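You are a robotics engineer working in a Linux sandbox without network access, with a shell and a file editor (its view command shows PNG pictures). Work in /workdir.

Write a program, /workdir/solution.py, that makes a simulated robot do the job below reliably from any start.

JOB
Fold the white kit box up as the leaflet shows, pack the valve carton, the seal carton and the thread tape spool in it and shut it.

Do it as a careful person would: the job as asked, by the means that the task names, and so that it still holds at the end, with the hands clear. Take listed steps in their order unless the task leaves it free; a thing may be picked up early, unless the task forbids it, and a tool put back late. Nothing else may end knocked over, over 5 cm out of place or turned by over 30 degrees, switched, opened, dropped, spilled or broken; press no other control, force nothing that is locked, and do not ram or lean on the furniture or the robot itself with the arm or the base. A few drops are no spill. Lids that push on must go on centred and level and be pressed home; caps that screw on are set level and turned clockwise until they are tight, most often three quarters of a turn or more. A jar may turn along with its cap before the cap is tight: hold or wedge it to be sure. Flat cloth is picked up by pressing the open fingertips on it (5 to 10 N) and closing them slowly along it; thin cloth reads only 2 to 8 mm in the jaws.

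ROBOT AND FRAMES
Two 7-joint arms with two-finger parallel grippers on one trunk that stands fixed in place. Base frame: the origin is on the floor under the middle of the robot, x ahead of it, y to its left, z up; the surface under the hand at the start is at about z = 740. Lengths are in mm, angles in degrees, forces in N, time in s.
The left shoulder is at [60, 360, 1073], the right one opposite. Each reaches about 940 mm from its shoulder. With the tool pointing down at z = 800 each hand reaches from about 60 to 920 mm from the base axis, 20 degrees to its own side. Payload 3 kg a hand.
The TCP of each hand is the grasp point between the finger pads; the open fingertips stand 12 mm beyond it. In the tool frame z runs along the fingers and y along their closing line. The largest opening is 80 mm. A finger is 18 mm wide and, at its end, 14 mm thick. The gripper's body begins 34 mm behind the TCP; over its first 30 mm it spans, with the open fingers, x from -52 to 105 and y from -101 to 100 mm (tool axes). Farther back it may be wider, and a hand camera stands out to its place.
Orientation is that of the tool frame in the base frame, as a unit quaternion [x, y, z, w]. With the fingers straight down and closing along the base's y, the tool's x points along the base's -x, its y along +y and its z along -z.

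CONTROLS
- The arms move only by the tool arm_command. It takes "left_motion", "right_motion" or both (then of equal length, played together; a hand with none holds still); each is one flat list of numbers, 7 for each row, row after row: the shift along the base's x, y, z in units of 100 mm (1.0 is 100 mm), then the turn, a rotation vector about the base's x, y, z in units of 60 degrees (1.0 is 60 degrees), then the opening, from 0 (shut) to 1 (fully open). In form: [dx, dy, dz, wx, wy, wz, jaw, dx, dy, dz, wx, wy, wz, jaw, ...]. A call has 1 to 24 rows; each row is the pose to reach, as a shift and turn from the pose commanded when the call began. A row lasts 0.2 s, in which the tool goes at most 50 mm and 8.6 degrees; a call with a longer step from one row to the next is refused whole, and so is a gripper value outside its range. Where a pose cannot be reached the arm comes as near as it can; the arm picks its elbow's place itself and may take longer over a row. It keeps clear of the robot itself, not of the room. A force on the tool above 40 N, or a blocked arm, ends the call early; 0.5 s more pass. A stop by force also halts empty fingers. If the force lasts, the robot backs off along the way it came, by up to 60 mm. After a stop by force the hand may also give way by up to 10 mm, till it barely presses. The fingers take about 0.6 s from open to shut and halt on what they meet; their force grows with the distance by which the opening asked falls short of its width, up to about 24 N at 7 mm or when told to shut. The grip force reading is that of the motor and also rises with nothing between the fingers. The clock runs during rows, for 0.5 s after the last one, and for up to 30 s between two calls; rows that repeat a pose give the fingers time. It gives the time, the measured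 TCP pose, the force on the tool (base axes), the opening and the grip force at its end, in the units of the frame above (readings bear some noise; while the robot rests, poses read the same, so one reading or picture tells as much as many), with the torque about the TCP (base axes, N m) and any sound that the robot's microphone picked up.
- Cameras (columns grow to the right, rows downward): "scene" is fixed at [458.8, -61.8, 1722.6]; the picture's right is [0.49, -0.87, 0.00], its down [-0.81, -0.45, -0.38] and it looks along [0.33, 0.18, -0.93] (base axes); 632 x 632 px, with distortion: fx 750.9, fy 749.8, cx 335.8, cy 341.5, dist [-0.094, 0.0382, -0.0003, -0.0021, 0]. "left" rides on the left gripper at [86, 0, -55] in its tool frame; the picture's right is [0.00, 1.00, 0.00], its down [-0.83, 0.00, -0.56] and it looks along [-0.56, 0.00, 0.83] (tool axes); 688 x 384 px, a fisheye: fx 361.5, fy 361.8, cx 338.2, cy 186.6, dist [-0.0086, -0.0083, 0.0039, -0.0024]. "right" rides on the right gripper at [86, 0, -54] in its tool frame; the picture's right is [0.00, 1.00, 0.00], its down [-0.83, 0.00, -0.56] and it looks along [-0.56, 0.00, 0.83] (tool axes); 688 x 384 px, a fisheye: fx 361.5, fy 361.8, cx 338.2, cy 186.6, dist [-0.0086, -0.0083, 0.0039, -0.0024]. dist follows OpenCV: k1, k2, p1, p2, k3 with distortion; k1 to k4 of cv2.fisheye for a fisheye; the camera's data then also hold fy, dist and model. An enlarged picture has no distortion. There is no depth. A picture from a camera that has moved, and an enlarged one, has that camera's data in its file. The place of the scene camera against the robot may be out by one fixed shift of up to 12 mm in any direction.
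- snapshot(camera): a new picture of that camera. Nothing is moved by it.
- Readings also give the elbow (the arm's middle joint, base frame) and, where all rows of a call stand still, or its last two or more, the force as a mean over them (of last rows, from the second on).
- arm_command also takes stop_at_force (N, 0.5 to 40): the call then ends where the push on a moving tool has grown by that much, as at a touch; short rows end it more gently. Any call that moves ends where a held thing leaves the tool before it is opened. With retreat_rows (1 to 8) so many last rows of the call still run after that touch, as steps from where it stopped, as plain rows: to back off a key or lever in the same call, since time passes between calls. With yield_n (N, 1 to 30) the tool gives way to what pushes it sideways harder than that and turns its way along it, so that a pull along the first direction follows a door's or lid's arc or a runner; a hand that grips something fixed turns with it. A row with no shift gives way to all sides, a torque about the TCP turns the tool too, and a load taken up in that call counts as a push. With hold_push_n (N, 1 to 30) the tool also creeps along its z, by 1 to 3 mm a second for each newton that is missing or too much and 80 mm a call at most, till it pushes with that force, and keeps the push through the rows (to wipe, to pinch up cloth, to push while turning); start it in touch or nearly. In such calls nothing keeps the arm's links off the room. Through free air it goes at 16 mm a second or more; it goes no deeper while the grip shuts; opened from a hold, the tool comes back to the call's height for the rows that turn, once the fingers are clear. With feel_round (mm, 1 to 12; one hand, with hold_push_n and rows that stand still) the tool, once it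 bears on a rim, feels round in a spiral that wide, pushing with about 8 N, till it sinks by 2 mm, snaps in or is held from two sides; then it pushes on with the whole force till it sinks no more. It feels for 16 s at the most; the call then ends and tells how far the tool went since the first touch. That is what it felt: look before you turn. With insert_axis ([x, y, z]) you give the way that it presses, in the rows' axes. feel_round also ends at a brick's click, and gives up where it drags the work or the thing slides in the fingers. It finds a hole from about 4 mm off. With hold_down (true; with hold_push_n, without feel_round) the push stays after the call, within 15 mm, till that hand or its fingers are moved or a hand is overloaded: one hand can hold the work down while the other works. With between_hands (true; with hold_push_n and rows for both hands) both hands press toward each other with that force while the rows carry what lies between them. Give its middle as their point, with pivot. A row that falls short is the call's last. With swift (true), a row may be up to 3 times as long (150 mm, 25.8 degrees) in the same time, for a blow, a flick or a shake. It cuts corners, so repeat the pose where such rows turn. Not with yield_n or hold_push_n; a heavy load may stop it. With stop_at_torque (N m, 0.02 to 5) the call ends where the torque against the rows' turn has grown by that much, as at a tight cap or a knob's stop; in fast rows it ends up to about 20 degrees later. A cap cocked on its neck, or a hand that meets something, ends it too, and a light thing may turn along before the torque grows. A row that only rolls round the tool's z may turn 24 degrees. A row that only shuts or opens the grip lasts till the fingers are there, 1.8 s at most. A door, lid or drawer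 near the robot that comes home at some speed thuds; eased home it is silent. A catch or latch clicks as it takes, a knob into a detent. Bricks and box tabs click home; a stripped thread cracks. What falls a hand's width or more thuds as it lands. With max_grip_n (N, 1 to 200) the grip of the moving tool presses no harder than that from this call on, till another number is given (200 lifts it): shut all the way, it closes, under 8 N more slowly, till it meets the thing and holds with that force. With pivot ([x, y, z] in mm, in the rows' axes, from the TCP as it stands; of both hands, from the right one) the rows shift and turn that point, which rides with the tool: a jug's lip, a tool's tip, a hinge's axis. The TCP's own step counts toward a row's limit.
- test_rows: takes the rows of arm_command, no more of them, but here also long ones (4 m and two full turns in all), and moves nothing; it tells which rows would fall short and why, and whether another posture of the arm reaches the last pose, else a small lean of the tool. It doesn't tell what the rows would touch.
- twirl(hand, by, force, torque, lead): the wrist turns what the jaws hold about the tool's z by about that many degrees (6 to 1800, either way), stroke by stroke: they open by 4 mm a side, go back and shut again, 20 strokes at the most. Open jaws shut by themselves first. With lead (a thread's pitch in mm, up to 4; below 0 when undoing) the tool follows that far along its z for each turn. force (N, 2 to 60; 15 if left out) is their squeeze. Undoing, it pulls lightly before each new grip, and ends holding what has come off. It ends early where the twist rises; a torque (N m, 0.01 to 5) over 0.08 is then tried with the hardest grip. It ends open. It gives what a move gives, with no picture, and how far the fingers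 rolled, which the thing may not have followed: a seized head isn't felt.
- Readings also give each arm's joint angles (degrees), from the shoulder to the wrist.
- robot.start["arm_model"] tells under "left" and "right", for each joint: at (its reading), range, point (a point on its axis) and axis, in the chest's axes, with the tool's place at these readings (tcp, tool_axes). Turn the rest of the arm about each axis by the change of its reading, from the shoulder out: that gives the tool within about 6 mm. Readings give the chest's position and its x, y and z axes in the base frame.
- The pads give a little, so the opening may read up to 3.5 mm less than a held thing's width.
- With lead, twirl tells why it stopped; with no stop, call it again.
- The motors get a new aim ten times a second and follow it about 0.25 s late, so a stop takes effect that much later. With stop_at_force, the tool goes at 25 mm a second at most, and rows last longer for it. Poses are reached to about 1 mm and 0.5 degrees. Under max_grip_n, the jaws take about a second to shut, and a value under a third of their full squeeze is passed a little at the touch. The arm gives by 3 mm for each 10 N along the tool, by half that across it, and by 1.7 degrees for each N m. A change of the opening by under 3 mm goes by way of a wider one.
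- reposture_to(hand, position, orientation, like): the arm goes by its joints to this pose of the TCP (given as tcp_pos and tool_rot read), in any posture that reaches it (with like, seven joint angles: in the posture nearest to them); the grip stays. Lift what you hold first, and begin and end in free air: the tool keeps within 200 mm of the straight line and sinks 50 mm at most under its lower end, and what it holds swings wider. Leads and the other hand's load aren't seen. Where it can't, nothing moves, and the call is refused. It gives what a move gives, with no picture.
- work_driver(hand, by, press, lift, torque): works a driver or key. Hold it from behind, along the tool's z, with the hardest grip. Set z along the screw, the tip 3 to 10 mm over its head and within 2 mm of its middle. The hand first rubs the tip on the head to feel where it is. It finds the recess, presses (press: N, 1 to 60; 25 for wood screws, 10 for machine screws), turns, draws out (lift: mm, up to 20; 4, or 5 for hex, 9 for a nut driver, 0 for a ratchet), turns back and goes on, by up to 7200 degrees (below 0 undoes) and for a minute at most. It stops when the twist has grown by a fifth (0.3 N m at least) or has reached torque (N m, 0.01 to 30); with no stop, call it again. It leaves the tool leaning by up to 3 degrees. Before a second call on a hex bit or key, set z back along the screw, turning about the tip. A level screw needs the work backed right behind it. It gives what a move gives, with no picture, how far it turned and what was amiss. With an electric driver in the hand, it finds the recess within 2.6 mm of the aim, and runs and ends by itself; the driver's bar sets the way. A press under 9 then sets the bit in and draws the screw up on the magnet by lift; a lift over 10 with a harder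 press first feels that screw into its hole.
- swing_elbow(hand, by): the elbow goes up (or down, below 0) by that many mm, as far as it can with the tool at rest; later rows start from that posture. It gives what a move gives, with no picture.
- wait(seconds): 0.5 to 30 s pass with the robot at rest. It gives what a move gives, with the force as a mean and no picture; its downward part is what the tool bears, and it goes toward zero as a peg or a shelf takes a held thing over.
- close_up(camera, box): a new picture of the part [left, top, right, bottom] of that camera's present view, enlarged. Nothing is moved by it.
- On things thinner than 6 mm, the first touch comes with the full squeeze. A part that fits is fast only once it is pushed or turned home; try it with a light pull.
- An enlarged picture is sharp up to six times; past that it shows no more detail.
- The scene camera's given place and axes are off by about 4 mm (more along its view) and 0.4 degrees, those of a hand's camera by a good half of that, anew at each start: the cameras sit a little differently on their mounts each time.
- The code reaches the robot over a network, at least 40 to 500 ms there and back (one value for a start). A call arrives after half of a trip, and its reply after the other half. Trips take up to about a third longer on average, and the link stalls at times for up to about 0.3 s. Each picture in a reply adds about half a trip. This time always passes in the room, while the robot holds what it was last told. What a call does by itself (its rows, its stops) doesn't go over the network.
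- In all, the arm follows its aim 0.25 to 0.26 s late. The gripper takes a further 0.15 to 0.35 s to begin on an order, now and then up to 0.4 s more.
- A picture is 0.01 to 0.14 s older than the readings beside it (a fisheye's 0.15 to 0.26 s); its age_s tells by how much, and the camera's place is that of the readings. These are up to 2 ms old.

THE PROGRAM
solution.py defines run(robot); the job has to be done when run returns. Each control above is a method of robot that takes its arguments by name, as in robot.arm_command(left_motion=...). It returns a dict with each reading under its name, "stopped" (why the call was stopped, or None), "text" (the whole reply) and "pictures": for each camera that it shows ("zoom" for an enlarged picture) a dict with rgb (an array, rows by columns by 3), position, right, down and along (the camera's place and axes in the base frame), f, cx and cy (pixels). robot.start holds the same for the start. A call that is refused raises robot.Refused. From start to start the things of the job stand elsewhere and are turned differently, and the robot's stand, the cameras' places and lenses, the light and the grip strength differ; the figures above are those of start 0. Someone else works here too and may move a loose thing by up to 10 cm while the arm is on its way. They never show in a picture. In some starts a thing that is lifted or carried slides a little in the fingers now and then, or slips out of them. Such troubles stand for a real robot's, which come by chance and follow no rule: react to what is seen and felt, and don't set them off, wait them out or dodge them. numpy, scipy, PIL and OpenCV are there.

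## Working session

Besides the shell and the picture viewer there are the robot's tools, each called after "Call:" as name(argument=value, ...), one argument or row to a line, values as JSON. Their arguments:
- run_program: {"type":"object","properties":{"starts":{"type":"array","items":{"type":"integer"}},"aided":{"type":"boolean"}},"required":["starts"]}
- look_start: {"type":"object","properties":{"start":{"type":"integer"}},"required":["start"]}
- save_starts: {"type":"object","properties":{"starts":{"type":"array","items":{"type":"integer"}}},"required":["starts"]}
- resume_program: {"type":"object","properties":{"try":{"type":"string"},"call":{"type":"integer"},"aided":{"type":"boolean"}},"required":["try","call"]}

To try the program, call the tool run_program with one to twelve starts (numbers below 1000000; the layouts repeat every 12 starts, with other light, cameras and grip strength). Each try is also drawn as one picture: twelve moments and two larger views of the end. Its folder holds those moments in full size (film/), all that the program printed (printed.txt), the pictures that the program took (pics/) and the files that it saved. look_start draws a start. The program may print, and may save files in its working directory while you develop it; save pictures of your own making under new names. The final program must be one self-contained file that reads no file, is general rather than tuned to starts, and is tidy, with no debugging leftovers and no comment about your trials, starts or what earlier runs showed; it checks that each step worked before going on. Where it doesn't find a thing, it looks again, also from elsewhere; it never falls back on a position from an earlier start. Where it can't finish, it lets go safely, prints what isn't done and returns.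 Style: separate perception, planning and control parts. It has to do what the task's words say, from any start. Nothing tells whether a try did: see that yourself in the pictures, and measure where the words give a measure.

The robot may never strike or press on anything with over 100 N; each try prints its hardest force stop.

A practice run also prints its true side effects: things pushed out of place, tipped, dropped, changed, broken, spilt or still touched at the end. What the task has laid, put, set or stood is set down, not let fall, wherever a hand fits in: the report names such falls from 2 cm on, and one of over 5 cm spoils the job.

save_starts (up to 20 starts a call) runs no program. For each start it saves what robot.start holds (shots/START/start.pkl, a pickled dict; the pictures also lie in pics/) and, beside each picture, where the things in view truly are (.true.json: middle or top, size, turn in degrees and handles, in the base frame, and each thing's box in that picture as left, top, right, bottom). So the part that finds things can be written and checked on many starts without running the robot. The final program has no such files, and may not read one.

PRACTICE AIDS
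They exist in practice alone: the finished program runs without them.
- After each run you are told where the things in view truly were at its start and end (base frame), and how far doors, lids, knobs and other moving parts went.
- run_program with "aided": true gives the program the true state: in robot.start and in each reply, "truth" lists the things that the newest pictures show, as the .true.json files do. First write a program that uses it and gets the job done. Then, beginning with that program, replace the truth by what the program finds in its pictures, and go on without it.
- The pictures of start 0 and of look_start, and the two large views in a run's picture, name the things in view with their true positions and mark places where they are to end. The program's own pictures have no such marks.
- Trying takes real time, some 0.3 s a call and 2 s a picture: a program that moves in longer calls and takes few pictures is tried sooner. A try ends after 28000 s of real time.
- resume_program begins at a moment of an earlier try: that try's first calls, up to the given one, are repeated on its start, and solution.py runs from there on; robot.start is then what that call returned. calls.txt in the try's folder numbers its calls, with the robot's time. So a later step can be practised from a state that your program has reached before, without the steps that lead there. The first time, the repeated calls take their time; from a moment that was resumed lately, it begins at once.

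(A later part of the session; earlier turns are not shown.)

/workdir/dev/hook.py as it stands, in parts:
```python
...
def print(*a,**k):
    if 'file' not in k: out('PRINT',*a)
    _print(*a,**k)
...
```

```bash
cd /workdir && cmp solution.py runs/067_start200/solution.py && echo same; cat src/5_job.py | tail -150; ls runs/067_start200/pics/*.png | xargs -n1 basename | tr '\n' ' '; tail -30 runs/067_start200/calls.txt | cut -c1-160
```

```text
same
        def on_table(place):
            return self.edge.local(place.centre)[0] > 0

        self.arms.wait(0.5)
        view = self.eyes.view("right", self.arms.pose("right"))
        return {item: seen for item in ITEMS if item not in self.packed
                and (seen := sight_item(item, view, self.edge, on_table))}

    def find(self, item):
        """The sighting of a thing, and those of all that could be in the way of the fingers."""
        looks = []
        for pose in ITEM_VIEWPOINTS:
            self.arms.hover(265, right=pose)
            if item in (things := self.sight()):
                looks.append(things)
                if things[item].misfit < 12:
                    break
        if not looks:
            raise Setback(f"the {item.name} is not to be seen")
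        things = min(looks, key=lambda things: things[item].misfit)
        seen = things.pop(item)
        tray = [] if self.box.holds(seen.place) else [Sighting(TRAY_BERTH, self.box, 0)]
        return seen, [*things.values(), *tray]

    def drag_item(self, touch, shift):
        """The fingertip feels its way down, since the thing may lie on another."""
        arms = self.arms
        arms.travel(right=touch.moved(Z * 30))
        arms.move(step=3, guard=4, right=touch)
        arms.press(4, right=arms.aim["right"])
        arms.move(step=5, right=arms.aim["right"].moved(shift))
        arms.rise(40, "right")

    def reach_over(self, item):
        """Bring the open jaws over a thing, until it is seen to lie still below them."""
        seen, others = self.packed.pop(item, None), []
        for _ in range(8):
            if not seen:
                seen, others = self.find(item)
            lying, place, _ = seen
            shift = shift_for_grip(lying, place, others, self.edge)
            if shift.any():
                self.drag_item(press_item(lying, place), shift)
                seen = None
                continue
            over = grip_item(lying, place, lying.height + 40, lying.width + JAW_PLAY)
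            self.arms.travel(110, right=over)
            seen = self.sight().get(item)
            if seen and seen.place.distance(place) + abs(wrap(seen.place.yaw - place.yaw, 180)) < 5:
                return seen
        raise Setback(f"the {item.name} does not lie still within reach")

    def holding(self, item):
        return abs(self.arms.pose("right").gap - item.width) < 5

    def pack(self, item):
        """Lay a thing in the tray. One that has slipped is taken up again, also from the tray."""
        arms, self.slipped = self.arms, False
        self.stand_aside("left")
        item, place, _ = self.reach_over(item)
        lowest = LOWEST_IN_TRAY if self.box.holds(place) else GRIP_HEIGHT
        arms.creep(right=[grip_item(item, place, height, item.width + JAW_PLAY)
                          for height in (item.height + 15, lowest)])
        arms.jaws("right", 0, grip=16)
        if not self.holding(item):
            raise Setback(f"the {item.name} is not between the fingers")
        try:
            self.carry(item, place, free_slot(item, self.box, self.packed.values()))
        except Setback:
            self.slipped = not self.holding(item)
            if not self.slipped:
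                arms.lower("right", GRIP_HEIGHT + TIP)
            raise
        arms.jaws("right", item.width + 6, grip=200)
        arms.rise(75, "right")

    def carry(self, item, place, slot):
        """Take the held thing to its slot and down until it bears. Where it meets something on the
        way down, a place nearer the middle of the tray is tried."""
        arms = self.arms
        arms.move(step=15, carrying=True, right=grip_item(item, place, 45, 0))
        arms.move(step=25, carrying=True,
                  right=route("right", arms.aim["right"], grip_item(item, slot, CARRY_HEIGHT, 0),
                              CARRY_HEIGHT + TIP))
        arms.wait(0.5)
        if not self.holding(item):
            raise Setback(f"the {item.name} has slipped from the fingers")
        pose = arms.pose("right")
        offset = held_offset(item, self.eyes.view("right", pose), pose, CARRY_HEIGHT - GRIP_HEIGHT)
        for inward, leeway in ((0, 10), (0.1, 25), (0.3, 25), (0.6, 25)):
            over, down = (grip_item(item, slot.toward(self.box, inward), height, 0).moved(-offset)
                          for height in (CARRY_HEIGHT, LOWEST_IN_TRAY))
            arms.move(step=10, carrying=True, right=over)
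            arms.move(step=5, guard=4, carrying=True, right=down)
            if arms.pose("right").distance(down) < leeway:
                return

    # Shutting

    def swing_lid(self):
        if lid_place(self.edge).local(self.box.centre)[1] < -40:
            self.push(-Y, lid_place(self.edge))
            self.look()
        arms, box = self.arms, self.box
        sides = dict(zip(HANDS, SIDE_NAME))
        start = min(box.angles["far wing"], box.angles["near wing"]) - 4
        arms.travel(215, **{hand: push_wing(box, sx, box.angles, start, 18)
                            for hand, sx in sides.items()})
        arms.move(step=4, **{hand: [push_wing(box, sx, box.angles, wing)
                                    for wing in (start, *steps(start, WINGS_IN, 5))]
                             for hand, sx in sides.items()})
        self.box = box.placed(Frame(box.world([0, -72, 0]), box.yaw))
        self.expect({"back wall": 90, "lid": 61, "near wing": 88, "far wing": 88})
        self.box = self.box.folded({"near back ear": 90, "far back ear": 90})
        arms.creep(step=10, guard=15, **{hand: swing_lid(box, sx) for hand, sx in sides.items()})
        arms.move(step=3, **{hand: arms.aim[hand].moved(box.axes[:, 0] * sx * 10)
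                             for hand, sx in sides.items()})
        arms.move(step=20, **{hand: arms.aim[hand].moved(box.axes @ [0, 30, 70]) for hand in HANDS})

    def shut_lid(self):
        arms, box = self.arms, self.box
        arms.travel(190, left=back_up(box, 10))
        arms.move(step=3, left=back_up(box))
        self.expect({"back wall": 90, "lid": 90, "flap": 90})
        if lid_slope(box) > 12:
            stages = tuck_stages(box)
            arms.travel(190, slow=40, right=tuck_flap(box, *stages[0], 8))
            arms.move(step=3, right=[tuck_flap(box, *stage) for stage in stages])
            free = tuck_flap(box, 12, 95, 3)
            arms.move(step=6, right=[free, free.moved(Z * 35)])
        arms.travel(125, right=press_lid(box, 100))
        arms.move(step=4, guard=9, right=press_lid(box, RIM - 4))
        arms.move(step=10, right=press_lid(box, 100), left=back_up(box, 10, 45))

    def push_back(self):
        along = self.edge.local(self.box.centre)[1]
        self.push(-X, Frame(self.edge.world([BASE_X + 25, along, 0]), self.edge.yaw))

    def push(self, outward, goal):
        """Push the box to a place by the wall that faces this way."""
        arms, box = self.arms, self.box
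        self.stand_aside("left")
        arms.travel(right=push_wall(box, outward, 12))
        self.box = box.placed(goal)
        arms.creep(guard=15, right=[push_wall(box, outward), push_wall(goal, outward)])
        arms.move(step=12, right=[push_wall(goal, outward, 15, above) for above in (0, 55)])


def run(robot):
    Job(robot).run()
000_left.png 000_right.png 000_scene.png 003_left.png 004_right.png 010_left.png 011_right.png 028_left.png 029_right.png 042_left.png 043_right.png 059_left.png 060_right.png 065_left.png 066_right.png 081_left.png 082_right.png 098_left.png 099_right.png 104_left.png 105_right.png 128_left.png 129_right.png 152_left.png 153_right.png 166_left.png 167_right.png 192_left.png 193_right.png 197_left.png 198_right.png 210_left.png 211_right.png 232_left.png 233_right.png 256_left.png 257_right.png 272_left.png 273_right.png 292_left.png 293_right.png 313_left.png 314_right.png 333_left.png 334_right.png 338_right.png 351_right.png 356_right.png 363_right.png 370_left.png 371_right.png 375_right.png 381_right.png 386_right.png 391_right.png 397_right.png 405_left.png 406_right.png 410_right.png 415_right.png 421_right.png 428_left.png 429_right.png 444_left.png 445_right.png 450_left.png 451_right.png 472_left.png 473_right.png 477_left.png 478_right.png 491_left.png 492_right.png 413 914.2 s arm_command
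414 916.2 s arm_command
415 919.5 s arm_command
416 920.3 s arm_command
417 921.5 s arm_command
418 924.4 s arm_command
419 926.2 s arm_command
420 930.2 s arm_command
421 931.6 s reposture_to
422 932.7 s wait
423 932.8 s snapshot
424 933.0 s snapshot
425 938.4 s arm_command
426 939.2 s arm_command
427 940.4 s wait
428 940.5 s snapshot
429 940.6 s snapshot
430 955.3 s arm_command
431 956.1 s arm_command
432 962.0 s arm_command
433 962.9 s arm_command
434 963.7 s arm_command
435 966.9 s arm_command
436 970.8 s arm_command
437 973.0 s arm_command
438 976.2 s arm_command
439 978.6 s reposture_to
440 979.7 s wait
441 979.8 s snapshot
442 979.9 s snapshot
```

View /workdir/runs/067_start200/film.png

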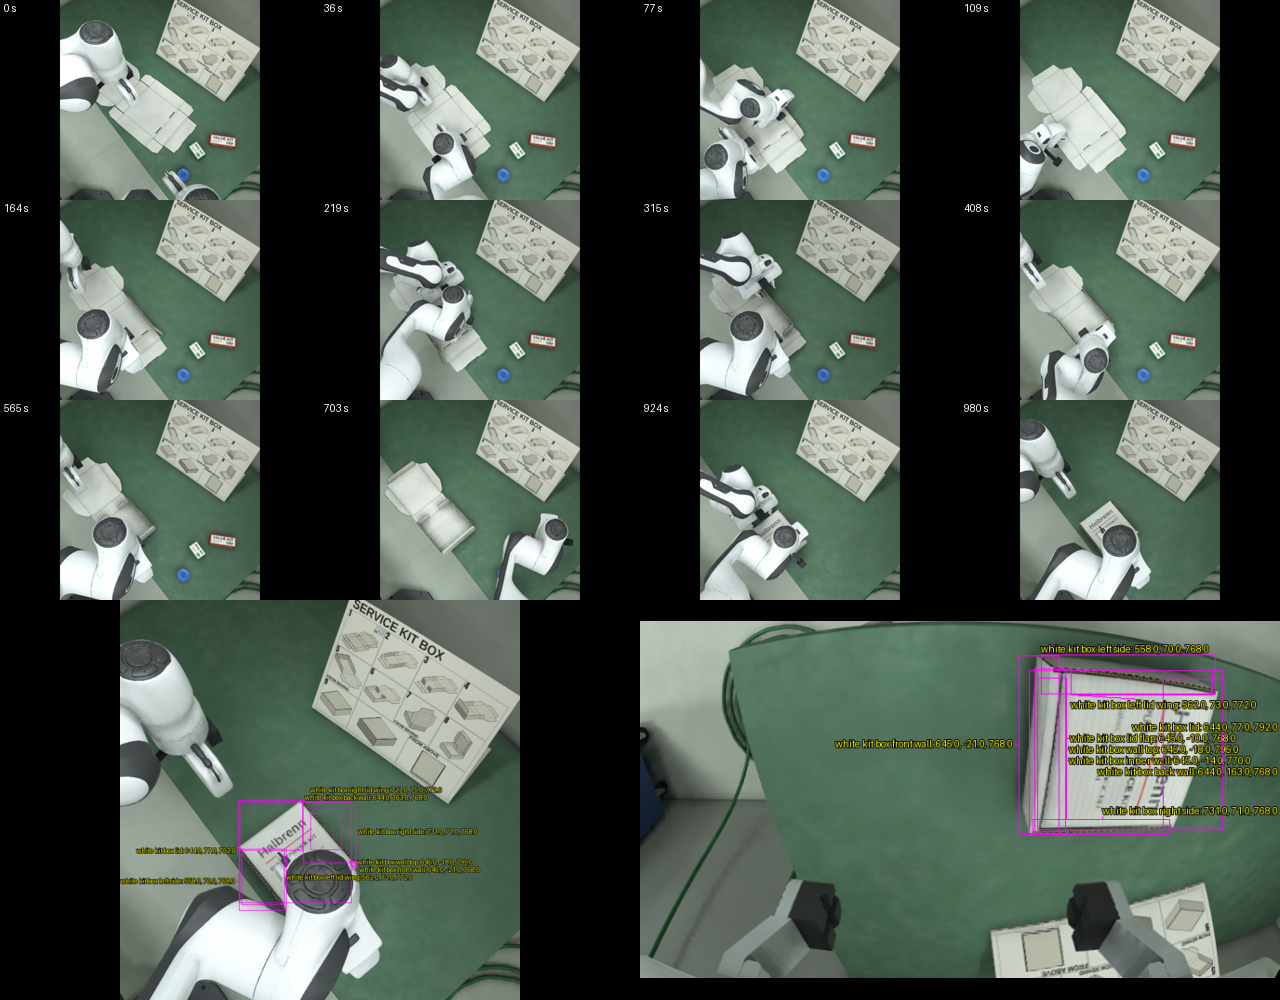

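```bash
cd /workdir && cat > /tmp/mont.py <<'EOF'
import glob, os, cv2, numpy as np
a=[];b=[]
for s in range(200,212):
    d=f'runs/067_start{s}/pics'
    L=sorted(glob.glob(d+'/*_left.png'))
    pairs=[f"{d}/{int(os.path.basename(p)[:3])+1:03d}_right.png" for p in L[1:]]
    print(s,len(pairs),os.path.basename(pairs[-6]),os.path.basename(pairs[-1]), sum(1 for _ in open(f'runs/067_start{s}/calls.txt')), repr(open(f'runs/067_start{s}/printed.txt').read()[:200]))
    for out,p in ((a,pairs[-6]),(b,pairs[-1])):
        im=cv2.imread(p)
        im=cv2.resize(im,(560,312),interpolation=cv2.INTER_AREA)
        cv2.putText(im,str(s),(5,25),0,0.8,(0,255,255),2)
        out.append(im)
for n,o in (('tray',a),('end',b)):
    cv2.imwrite(f'/tmp/check_{n}.png',np.vstack([np.hstack(o[i:i+3]) for i in range(0,12,3)]))
EOF
./P /tmp/mont.py
```

```text
200 29 429_right.png 492_right.png 442 ''
201 30 429_right.png 495_right.png 443 ''
202 29 411_right.png 477_right.png 426 ''
203 29 419_right.png 482_right.png 431 ''
204 28 417_right.png 479_right.png 429 ''
205 33 474_right.png 534_right.png 478 ''
206 29 417_right.png 479_right.png 428 ''
207 30 416_right.png 479_right.png 428 ''
208 29 407_right.png 470_right.png 420 ''
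209 30 417_right.png 482_right.png 432 ''
210 29 411_right.png 475_right.png 421 ''
211 29 412_right.png 476_right.png 424 ''
```

View /tmp/check_tray.png

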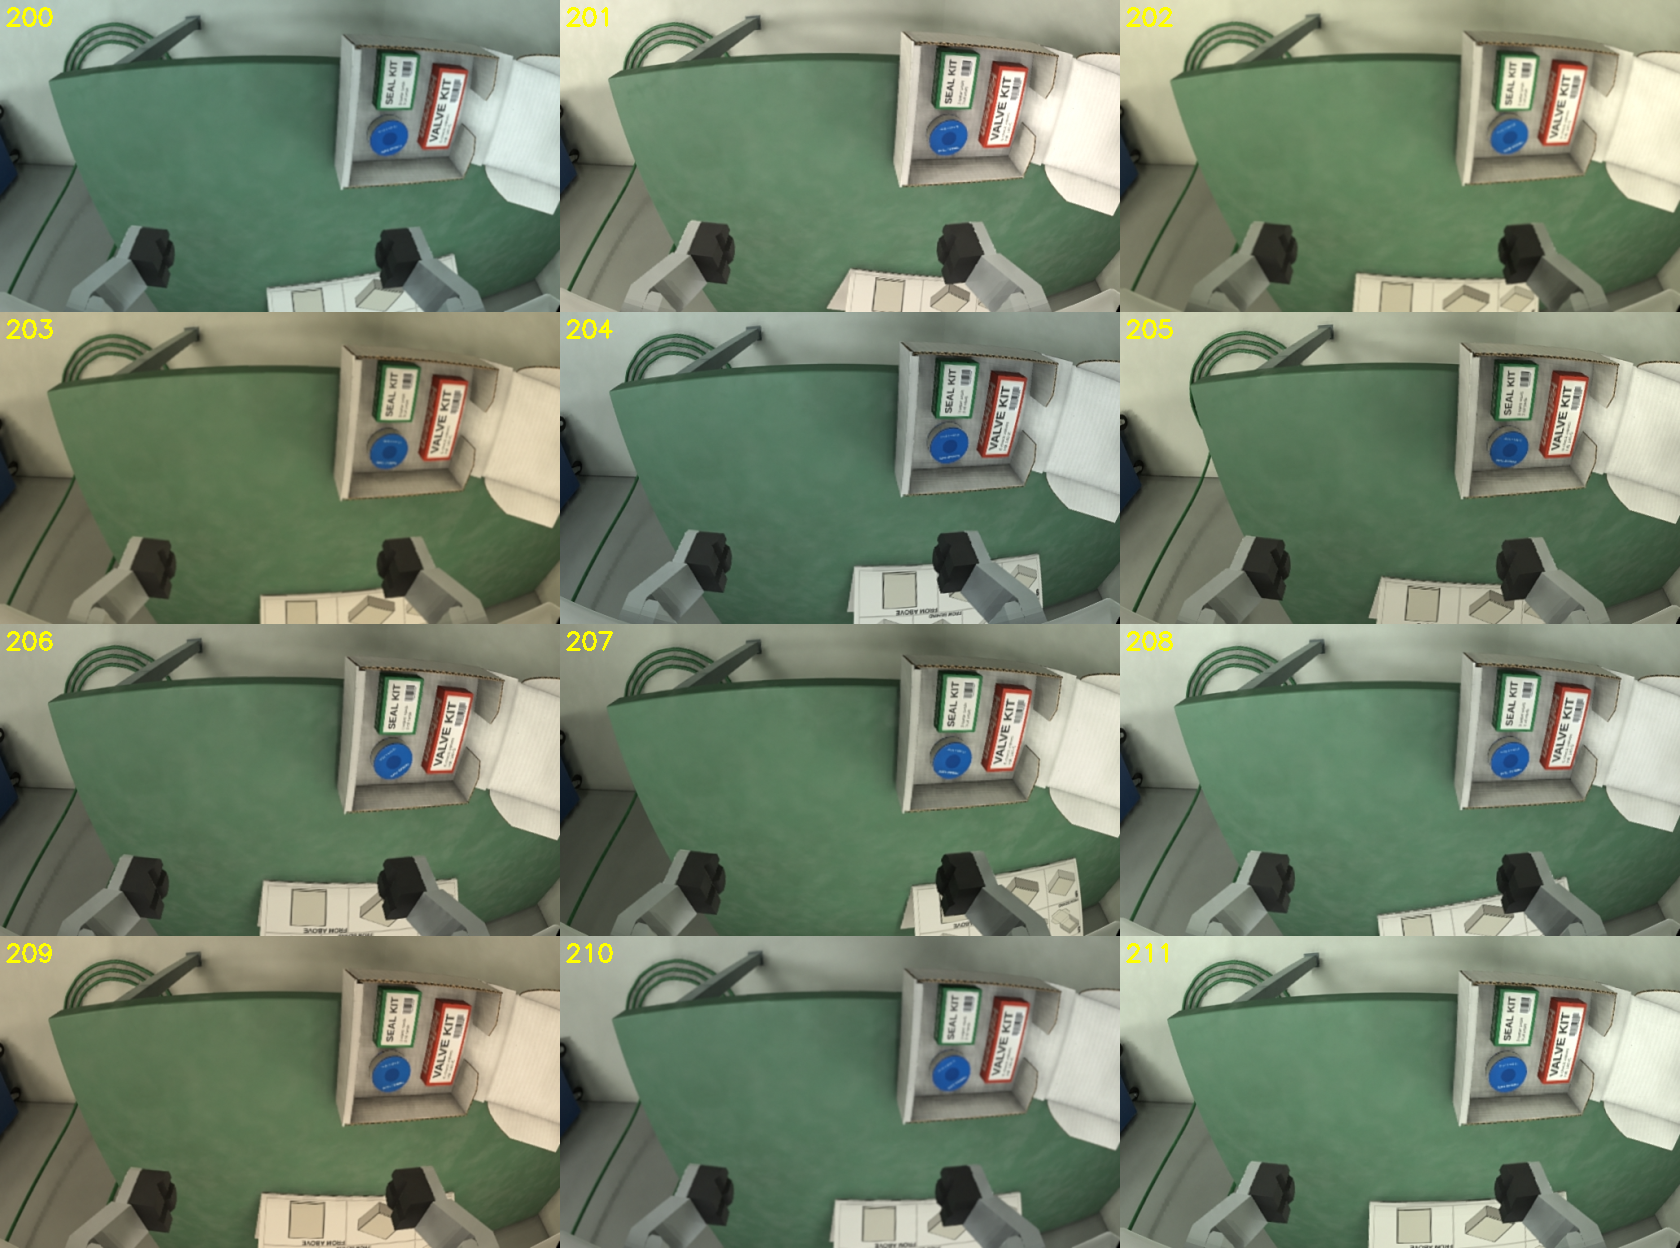

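View /tmp/check_end.png

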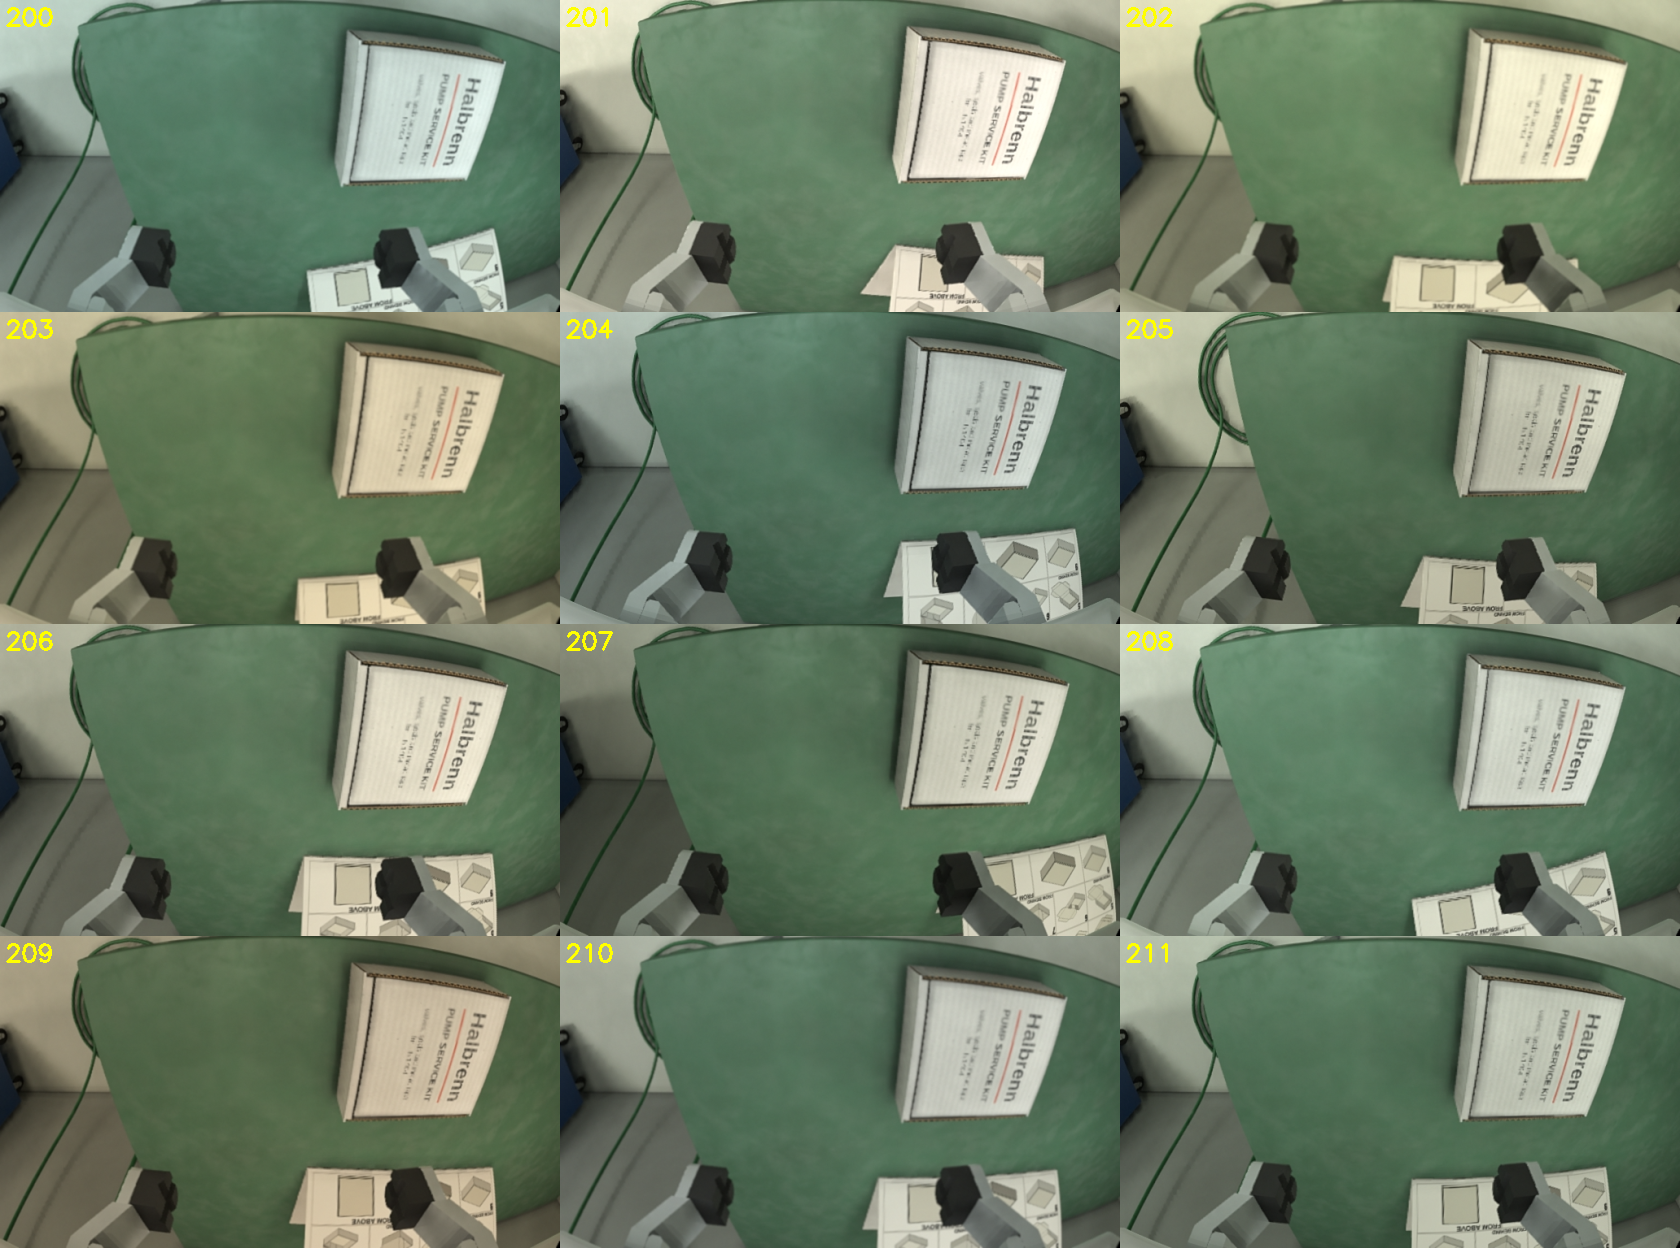

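```bash
cd /workdir && cmp solution.py runs/067_start200/solution.py && echo same; grep -n "print(" solution.py; sed -n 1,135p src/5_job.py; for s in 200 205; do ls runs/067_start$s/pics/*.png | xargs -n1 basename | sed 's/.png//;s/_left/L/;s/_right/R/' | tr '\n' ' '; echo; done
```

```text
same
932:def footprint(item, pitch, inset=0.0):
947:    body = place.world(footprint(item, 12))
962:    top = place.world(footprint(item, 4, inset=6))
975:        footprint(item, 9), lattice(2 * FINGER_HALF_WIDTH, item.width + JAW_PLAY, 9)])
1317:            print(f"Stopped: {trouble}. Not done: {'; '.join(step.name for step in todo)}.")
1326:                print(f"Setback in the step '{step.name}': {setback}")
1334:            print(f"Not confirmed: {step.name}.")

# ------------------------------------------------------------------------------------------------
# The job
# ------------------------------------------------------------------------------------------------

Step = namedtuple("Step", "name done act tries vital", defaults=(4, True))


class Unfinished(Exception):
    """The job cannot go on."""


class Job:
    """The steps of the leaflet, the packing and the shutting. Each action notes what it expects
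    of the box; the look that follows it measures the box, and that decides whether it is done."""

    def __init__(self, robot):
        self.arms = Arms(robot)
        self.eyes = Eyes(robot)
        self.box = self.last_seen = None
        self.edge = None
        self.touched = set()
        self.packed = {}
        self.slipped = False
        self.placing = Step("bring the blank to the table's edge", self.at_work_place,
                            self.bring_to_edge, tries=8)

    def steps(self):
        def folded(least, *names):
            return lambda: all(self.box.angles[name] >= least for name in names)

        def pinching(fold, pinch, least):
            return Step(f"fold the {pinch.panel} in", folded(least, pinch.panel),
                        lambda: fold(pinch))

        def packing(item):
            return Step(f"pack the {item.name}", lambda: item in self.packed and not self.slipped,
                        lambda: self.pack(item), tries=6)

        return [
            self.placing,
            Step("start the far side", folded(15, "far side"), self.start_far_side),
            Step("start the near side", folded(15, "near side"), self.start_near_side),
            Step("stand the sides up", folded(85, "far side", "near side"), self.stand_sides),
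            *[pinching(self.fold_front_ear, ear_pinch(sx, "front"), 72) for sx in SIDE_NAME],
            Step("raise the front wall", folded(22, "front wall"), self.raise_front),
            Step("roll the front wall over and lock it", self.front_locked, self.lock_front),
            Step("press the tabs home", self.tabs_home, self.seat_tabs, vital=False),
            *[pinching(self.fold_back_ear, ear_pinch(sx, "back"), 72) for sx in SIDE_NAME],
            Step("raise the back wall", folded(22, "back wall"), self.raise_back),
            *[pinching(self.fold_lid_part, wing_pinch(sx), 38) for sx in SIDE_NAME],
            pinching(self.fold_lid_part, FLAP_PINCH, 52),
            *[packing(item) for item in ITEMS],
            Step("bring the lid over with its wings inside", self.wings_inside, self.swing_lid),
            Step("tuck the flap in and press the lid home", self.lid_home, self.shut_lid),
            Step("push the box back from the table's edge", self.on_table, self.push_back),
        ]

    def run(self):
        todo = self.steps()
        try:
            self.survey()
            while todo:
                self.complete(todo[0])
                todo.pop(0)
        except (Unfinished, Setback, self.arms.robot.Refused) as trouble:
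            self.arms.let_go()
            print(f"Stopped: {trouble}. Not done: {'; '.join(step.name for step in todo)}.")

    def complete(self, step):
        for _ in range(step.tries):
            if step.done():
                return
            try:
                step.act()
            except Setback as setback:
                print(f"Setback in the step '{step.name}': {setback}")
                self.arms.let_go()
            self.look()
            if not (step is self.placing or self.front_up() or self.at_work_place(slack=5)):
                self.complete(self.placing)
        if not step.done():
            if step.vital:
                raise Unfinished(f"the step '{step.name}' did not work")
            print(f"Not confirmed: {step.name}.")

    # Looking

    def views(self, poses):
        try:
            self.arms.hover(265, **poses)
        except Setback:
            for hand, pose in poses.items():
                self.arms.find_way(hand, pose, 265)
        self.arms.raise_elbows()
        self.arms.wait(0.5)
        return [self.eyes.view(hand, self.arms.pose(hand)) for hand in HANDS]

    def survey(self):
        """Find the table's edge and the blank, looking from this side and from beyond them."""
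        for x, y in ((640, 110), (600, 200), (660, 20)):
            near = self.views(viewpoints(Frame((x, y), 0), back=0, height=330))
            far = self.views(viewpoints(Frame((x, y), 0), back=-80, height=290, turn=180))
            edge = find_table_edge(far)
            self.box = self.last_seen = edge and find_blank(near + far, edge, self.eyes.mounts)
            if self.box:
                self.edge = find_table_edge(far) or edge
                return
        raise Unfinished("the flat blank is not to be seen")

    def look(self):
        """Measure the box and see what is in it. The slope of the far side and the wing behind
        the lid show only from beyond the box; more views follow while it is not made out."""
        views = []
        for back, height, turn in ((55, 265, 0), (-55, 265, 180), (20, 340, 0)):
            views += self.views(viewpoints(self.box, back, height, turn))
            if self.touched & {"far side", "lid"} and len(views) == 2:
                continue
            if box := track_box(views, self.edge, (self.box, self.last_seen), self.touched):
                break
        else:
            raise Unfinished("the box is not to be made out")
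        self.box, self.last_seen, self.touched = box, box, set()
        if self.front_up() and box.angles["back wall"] < 70:
            self.packed = {item: seen for item in ITEMS
                           if (seen := sight_packed(item, views[:2], self.edge, box))}

    def expect(self, angles):
        self.box = self.box.folded(angles)
        self.touched |= set(angles)

    # What counts as done

    def at_work_place(self, slack=1):
        goal = work_place(self.edge)
000L 000R 000_scene 003L 004R 010L 011R 028L 029R 042L 043R 059L 060R 065L 066R 081L 082R 098L 099R 104L 105R 128L 129R 152L 153R 166L 167R 192L 193R 197L 198R 210L 211R 232L 233R 256L 257R 272L 273R 292L 293R 313L 314R 333L 334R 338R 351R 356R 363R 370L 371R 375R 381R 386R 391R 397R 405L 406R 410R 415R 421R 428L 429R 444L 445R 450L 451R 472L 473R 477L 478R 491L 492R 
000L 000R 000_scene 003L 004R 011L 012R 028L 029R 045L 046R 061L 062R 079L 080R 085L 086R 100L 101R 117L 118R 123L 124R 147L 148R 171L 172R 184L 185R 210L 211R 215L 216R 234L 235R 252L 253R 257L 258R 269L 270R 290L 291R 311L 312R 327L 328R 347L 348R 367L 368R 388L 390R 394R 406R 412R 418R 425L 426R 430R 436R 442R 449L 450R 454R 460R 466R 473L 474R 489L 490R 494L 495R 514L 515R 519L 520R 533L 534R 
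```

```bash
cd /workdir && cat > /tmp/m205.py <<'EOF'
import cv2, numpy as np
o=[]
for n in (29,46,62,211,235,253,270,291,312):
    im=cv2.resize(cv2.imread(f'runs/067_start205/pics/{n:03d}_right.png'),(560,312),interpolation=cv2.INTER_AREA)
    cv2.putText(im,str(n),(5,25),0,0.8,(0,255,255),2); o.append(im)
cv2.imwrite('/tmp/check_205.png',np.vstack([np.hstack(o[i:i+3]) for i in range(0,9,3)]))
EOF
./P /tmp/m205.py
```

```text
(no output)
```

Call:
run_program(
  starts=[212,213,214,215,216,217,218,219,220,221,222,223],
)

```text
start 212: the program ran to its end; ended at 977 s after 414 calls; force stops 0; side effects: none; picture: runs/068_start212/film.png
truly, at the start (base frame, mm): white kit box middle [708.0, 140.0, 741.0], turned 11.0 degrees; valve carton middle [864.0, -170.0, 750.0], turned -48.0 degrees; white kit box inside top [708.0, 141.0, 743.0], turned 11.0 degrees; seal carton middle [749.0, -130.0, 750.0], turned -95.0 degrees; thread tape spool middle [638.0, -171.0, 749.0], turned -71.0 degrees; white kit box left back ear middle [574.0, 233.0, 741.0], turned to 0.0 degrees (shut 90.0, open 0.0); white kit box left side middle [597.0, 118.0, 741.0], turned to -0.0 degrees (shut 90.0, open 0.0); white kit box left front ear middle [620.0, 3.0, 741.0], turned to -0.0 degrees (shut 90.0, open 0.0); white kit box left lid wing middle [562.0, 350.0, 741.0], turned to 0.0 degrees (shut 90.0, open 0.0); white kit box back wall middle [685.0, 256.0, 741.0], turned to 0.0 degrees (shut 90.0, open 0.0); white kit box lid middle [663.0, 367.0, 741.0], turned to -0.0 degrees (shut 90.0, open 0.0); white kit box front wall middle [731.0, 24.0, 741.0], turned to -0.0 degrees (shut 90.0, open 0.0); white kit box inner wall middle [742.0, -35.0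, 741.0], turned to 0.0 degrees (shut 90.0, open 0.0); white kit box wall top middle [736.0, -6.0, 741.0], turned to 0.0 degrees (shut 90.0, open 0.0); white kit box right back ear middle [796.0, 277.0, 741.0], turned to 0.0 degrees (shut 90.0, open 0.0); white kit box right side middle [819.0, 162.0, 741.0], turned to -0.0 degrees (shut 90.0, open 0.0)
truly, at the end (base frame, mm): white kit box wall top middle [643.0, -13.0, 795.0], turned to 81.2 degrees (shut 90.0, open 0.0); white kit box front wall middle [643.0, -17.0, 768.0], turned to 89.5 degrees (shut 90.0, open 0.0); white kit box inner wall middle [643.0, -10.0, 769.0], turned to 97.9 degrees (shut 90.0, open 0.0); white kit box lid flap middle [643.0, -6.0, 769.0], turned to 87.2 degrees (shut 90.0, open 0.0); white kit box back wall middle [643.0, 167.0, 768.0], turned to 88.5 degrees (shut 90.0, open 0.0); white kit box lid middle [643.0, 81.0, 793.0], turned to 92.7 degrees (shut 90.0, open 0.0); white kit box left lid wing middle [561.0, 78.0, 772.0], turned to 88.1 degrees (shut 90.0, open 0.0); white kit box left side middle [557.0, 75.0, 768.0], turned to 90.0 degrees (shut 90.0, open 0.0); white kit box right side middle [730.0, 75.0, 768.0], turned to 89.8 degrees (shut 90.0, open 0.0)
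truly, parts that move: white kit box left back ear turns from 90 (shut) to 0 (open) degrees: 0 at the start, -38.5 to 148.5 on the way, 89.5 at the end; white kit box left side turns from 90 (shut) to 0 (open) degrees: -0 at the start, -2 to 150.8 on the way, 90 at the end; white kit box left front ear turns from 90 (shut) to 0 (open) degrees: -0 at the start, -38.1 to 147.7 on the way, 89.6 at the end; white kit box left lid wing turns from 90 (shut) to 0 (open) degrees: 0 at the start, 0 to 103.3 on the way, 88.1 at the end; white kit box back wall turns from 90 (shut) to 0 (open) degrees: 0 at the start, -0.3 to 90.4 on the way, 88.5 at the end; white kit box lid turns from 90 (shut) to 0 (open) degrees: -0 at the start, -2.4 to 92.7 on the way, 92.7 at the end; white kit box front wall turns from 90 (shut) to 0 (open) degrees: -0 at the start, -0 to 90.5 on the way, 89.5 at the end; white kit box inner wall turns from 90 (shut) to 0 (open) degrees: 0 at the start, 0 to 99.9 on the way, 97.9 at the end

start 213: the program ran to its end; ended at 941 s after 428 calls; force stops 0; side effects: none; picture: runs/068_start213/film.png
truly, at the start (base frame, mm): white kit box middle [689.0, 156.0, 741.0], turned -22.0 degrees; valve carton middle [889.0, -163.0, 750.0], turned -94.0 degrees; white kit box inside top [690.0, 157.0, 743.0], turned -22.0 degrees; seal carton middle [772.0, -101.0, 750.0], turned -93.0 degrees; thread tape spool middle [599.0, -141.0, 749.0], turned -82.0 degrees; white kit box left side middle [584.0, 198.0, 741.0], turned to -0.0 degrees (shut 90.0, open 0.0); white kit box left front ear middle [541.0, 89.0, 741.0], turned to -0.0 degrees (shut 90.0, open 0.0); white kit box left back ear middle [628.0, 307.0, 741.0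], turned to 0.0 degrees (shut 90.0, open 0.0); white kit box front wall middle [645.0, 46.0, 741.0], turned to -0.0 degrees (shut 90.0, open 0.0); white kit box wall top middle [634.0, 18.0, 741.0], turned to 0.0 degrees (shut 90.0, open 0.0); white kit box inner wall middle [623.0, -9.0, 741.0], turned to 0.0 degrees (shut 90.0, open 0.0); white kit box back wall middle [733.0, 266.0, 741.0], turned to -0.0 degrees (shut 90.0, open 0.0); white kit box left lid wing middle [681.0, 412.0, 741.0], turned to 0.0 degrees (shut 90.0, open 0.0); white kit box right side middle [794.0, 114.0, 741.0], turned to -0.0 degrees (shut 90.0, open 0.0); white kit box right front ear middle [751.0, 5.0, 741.0], turned to -0.0 degrees (shut 90.0, open 0.0); white kit box lid middle [775.0, 371.0, 741.0], turned to -0.0 degrees (shut 90.0, open 0.0)
truly, at the end (base frame, mm): white kit box wall top middle [646.0, -15.0, 795.0], turned to 80.6 degrees (shut 90.0, open 0.0); white kit box front wall middle [646.0, -18.0, 768.0], turned to 89.5 degrees (shut 90.0, open 0.0); white kit box inner wall middle [646.0, -11.0, 769.0], turned to 98.5 degrees (shut 90.0, open 0.0); white kit box lid flap middle [646.0, -7.0, 769.0], turned to 88.0 degrees (shut 90.0, open 0.0); white kit box back wall middle [645.0, 166.0, 768.0], turned to 89.0 degrees (shut 90.0, open 0.0); white kit box lid middle [645.0, 80.0, 793.0], turned to 92.1 degrees (shut 90.0, open 0.0); white kit box left lid wing middle [563.0, 76.0, 772.0], turned to 88.1 degrees (shut 90.0, open 0.0); white kit box left side middle [559.0, 73.0, 768.0], turned to 89.9 degrees (shut 90.0, open 0.0); white kit box right side middle [732.0, 74.0, 768.0], turned to 89.6 degrees (shut 90.0, open 0.0)
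truly, parts that move: white kit box left side turns from 90 (shut) to 0 (open) degrees: -0 at the start, -2.1 to 151.8 on the way, 89.9 at the end; white kit box left front ear turns from 90 (shut) to 0 (open) degrees: -0 at the start, -42.1 to 148 on the way, 89.6 at the end; white kit box left back ear turns from 90 (shut) to 0 (open) degrees: 0 at the start, -42.5 to 147.9 on the way, 89.6 at the end; white kit box front wall turns from 90 (shut) to 0 (open) degrees: -0 at the start, -0 to 90.5 on the way, 89.5 at the end; white kit box wall top turns from 90 (shut) to 0 (open) degrees: 0 at the start, 0 to 97.7 on the way, 80.6 at the end; white kit box inner wall turns from 90 (shut) to 0 (open) degrees: 0 at the start, 0 to 109.7 on the way, 98.5 at the end; white kit box back wall turns from 90 (shut) to 0 (open) degrees: -0 at the start, -0.4 to 90.5 on the way, 89 at the end; white kit box left lid wing turns from 90 (shut) to 0 (open) degrees: 0 at the start, 0 to 109.6 on the way, 88.1 at the end

start 214: the program ran to its end; ended at 960 s after 406 calls; force stops 0; side effects: none; picture: runs/068_start214/film.png
truly, at the start (base frame, mm): white kit box middle [676.0, 114.0, 741.0], turned 12.0 degrees; valve carton middle [818.0, -225.0, 750.0], turned -99.0 degrees; white kit box inside top [676.0, 116.0, 743.0], turned 12.0 degrees; seal carton middle [722.0, -188.0, 750.0], turned -96.0 degrees; thread tape spool middle [639.0, -159.0, 749.0], turned -63.0 degrees; white kit box left back ear middle [542.0, 207.0, 741.0], turned to 0.0 degrees (shut 90.0, open 0.0); white kit box left lid wing middle [529.0, 324.0, 741.0], turned to 0.0 degrees (shut 90.0, open 0.0); white kit box left side middle [565.0, 92.0, 741.0],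 turned to -0.0 degrees (shut 90.0, open 0.0); white kit box back wall middle [653.0, 230.0, 741.0], turned to 0.0 degrees (shut 90.0, open 0.0); white kit box lid middle [630.0, 341.0, 741.0], turned to -0.0 degrees (shut 90.0, open 0.0); white kit box right back ear middle [763.0, 252.0, 741.0], turned to 0.0 degrees (shut 90.0, open 0.0); white kit box left front ear middle [589.0, -24.0, 741.0], turned to -0.0 degrees (shut 90.0, open 0.0); white kit box lid flap middle [608.0, 447.0, 741.0], turned to -0.0 degrees (shut 90.0, open 0.0); white kit box right lid wing middle [730.0, 365.0, 741.0], turned to 0.0 degrees (shut 90.0, open 0.0); white kit box right side middle [787.0, 137.0, 741.0], turned to -0.0 degrees (shut 90.0, open 0.0); white kit box front wall middle [700.0, -2.0, 741.0], turned to -0.0 degrees (shut 90.0, open 0.0)
truly, at the end (base frame, mm): white kit box wall top middle [644.0, -16.0, 795.0], turned to 80.8 degrees (shut 90.0, open 0.0); white kit box front wall middle [644.0, -19.0, 768.0], turned to 89.5 degrees (shut 90.0, open 0.0); white kit box inner wall middle [644.0, -12.0, 769.0], turned to 98.4 degrees (shut 90.0, open 0.0); white kit box lid flap middle [644.0, -8.0, 769.0], turned to 86.9 degrees (shut 90.0, open 0.0); white kit box back wall middle [643.0, 165.0, 768.0], turned to 88.2 degrees (shut 90.0, open 0.0); white kit box lid middle [644.0, 79.0, 793.0], turned to 93.0 degrees (shut 90.0, open 0.0); white kit box left lid wing middle [561.0, 76.0, 772.0], turned to 88.1 degrees (shut 90.0, open 0.0); white kit box left side middle [557.0, 72.0, 768.0], turned to 89.9 degrees (shut 90.0, open 0.0); white kit box right side middle [730.0, 73.0, 768.0], turned to 89.7 degrees (shut 90.0, open 0.0)
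truly, parts that move: white kit box left back ear turns from 90 (shut) to 0 (open) degrees: 0 at the start, -40.2 to 148.2 on the way, 89.5 at the end; white kit box left lid wing turns from 90 (shut) to 0 (open) degrees: 0 at the start, 0 to 110.2 on the way, 88.1 at the end; white kit box left side turns from 90 (shut) to 0 (open) degrees: -0 at the start, -1.9 to 151.2 on the way, 89.9 at the end; white kit box back wall turns from 90 (shut) to 0 (open) degrees: 0 at the start, -0.1 to 90.5 on the way, 88.2 at the end; white kit box lid turns from 90 (shut) to 0 (open) degrees: -0 at the start, -1.5 to 93 on the way, 93 at the end; white kit box right back ear turns from 90 (shut) to 0 (open) degrees: 0 at the start, -30.7 to 148.2 on the way, 89.5 at the end; white kit box left front ear turns from 90 (shut) to 0 (open) degrees: -0 at the start, -39.8 to 148.1 on the way, 89.6 at the end; white kit box lid flap turns from 90 (shut) to 0 (open) degrees: -0 at the start, -0 to 116.6 on the way, 86.9 at the end

start 215: the program ran to its end; ended at 973 s after 431 calls; force stops 0; side effects: none; picture: runs/068_start215/film.png
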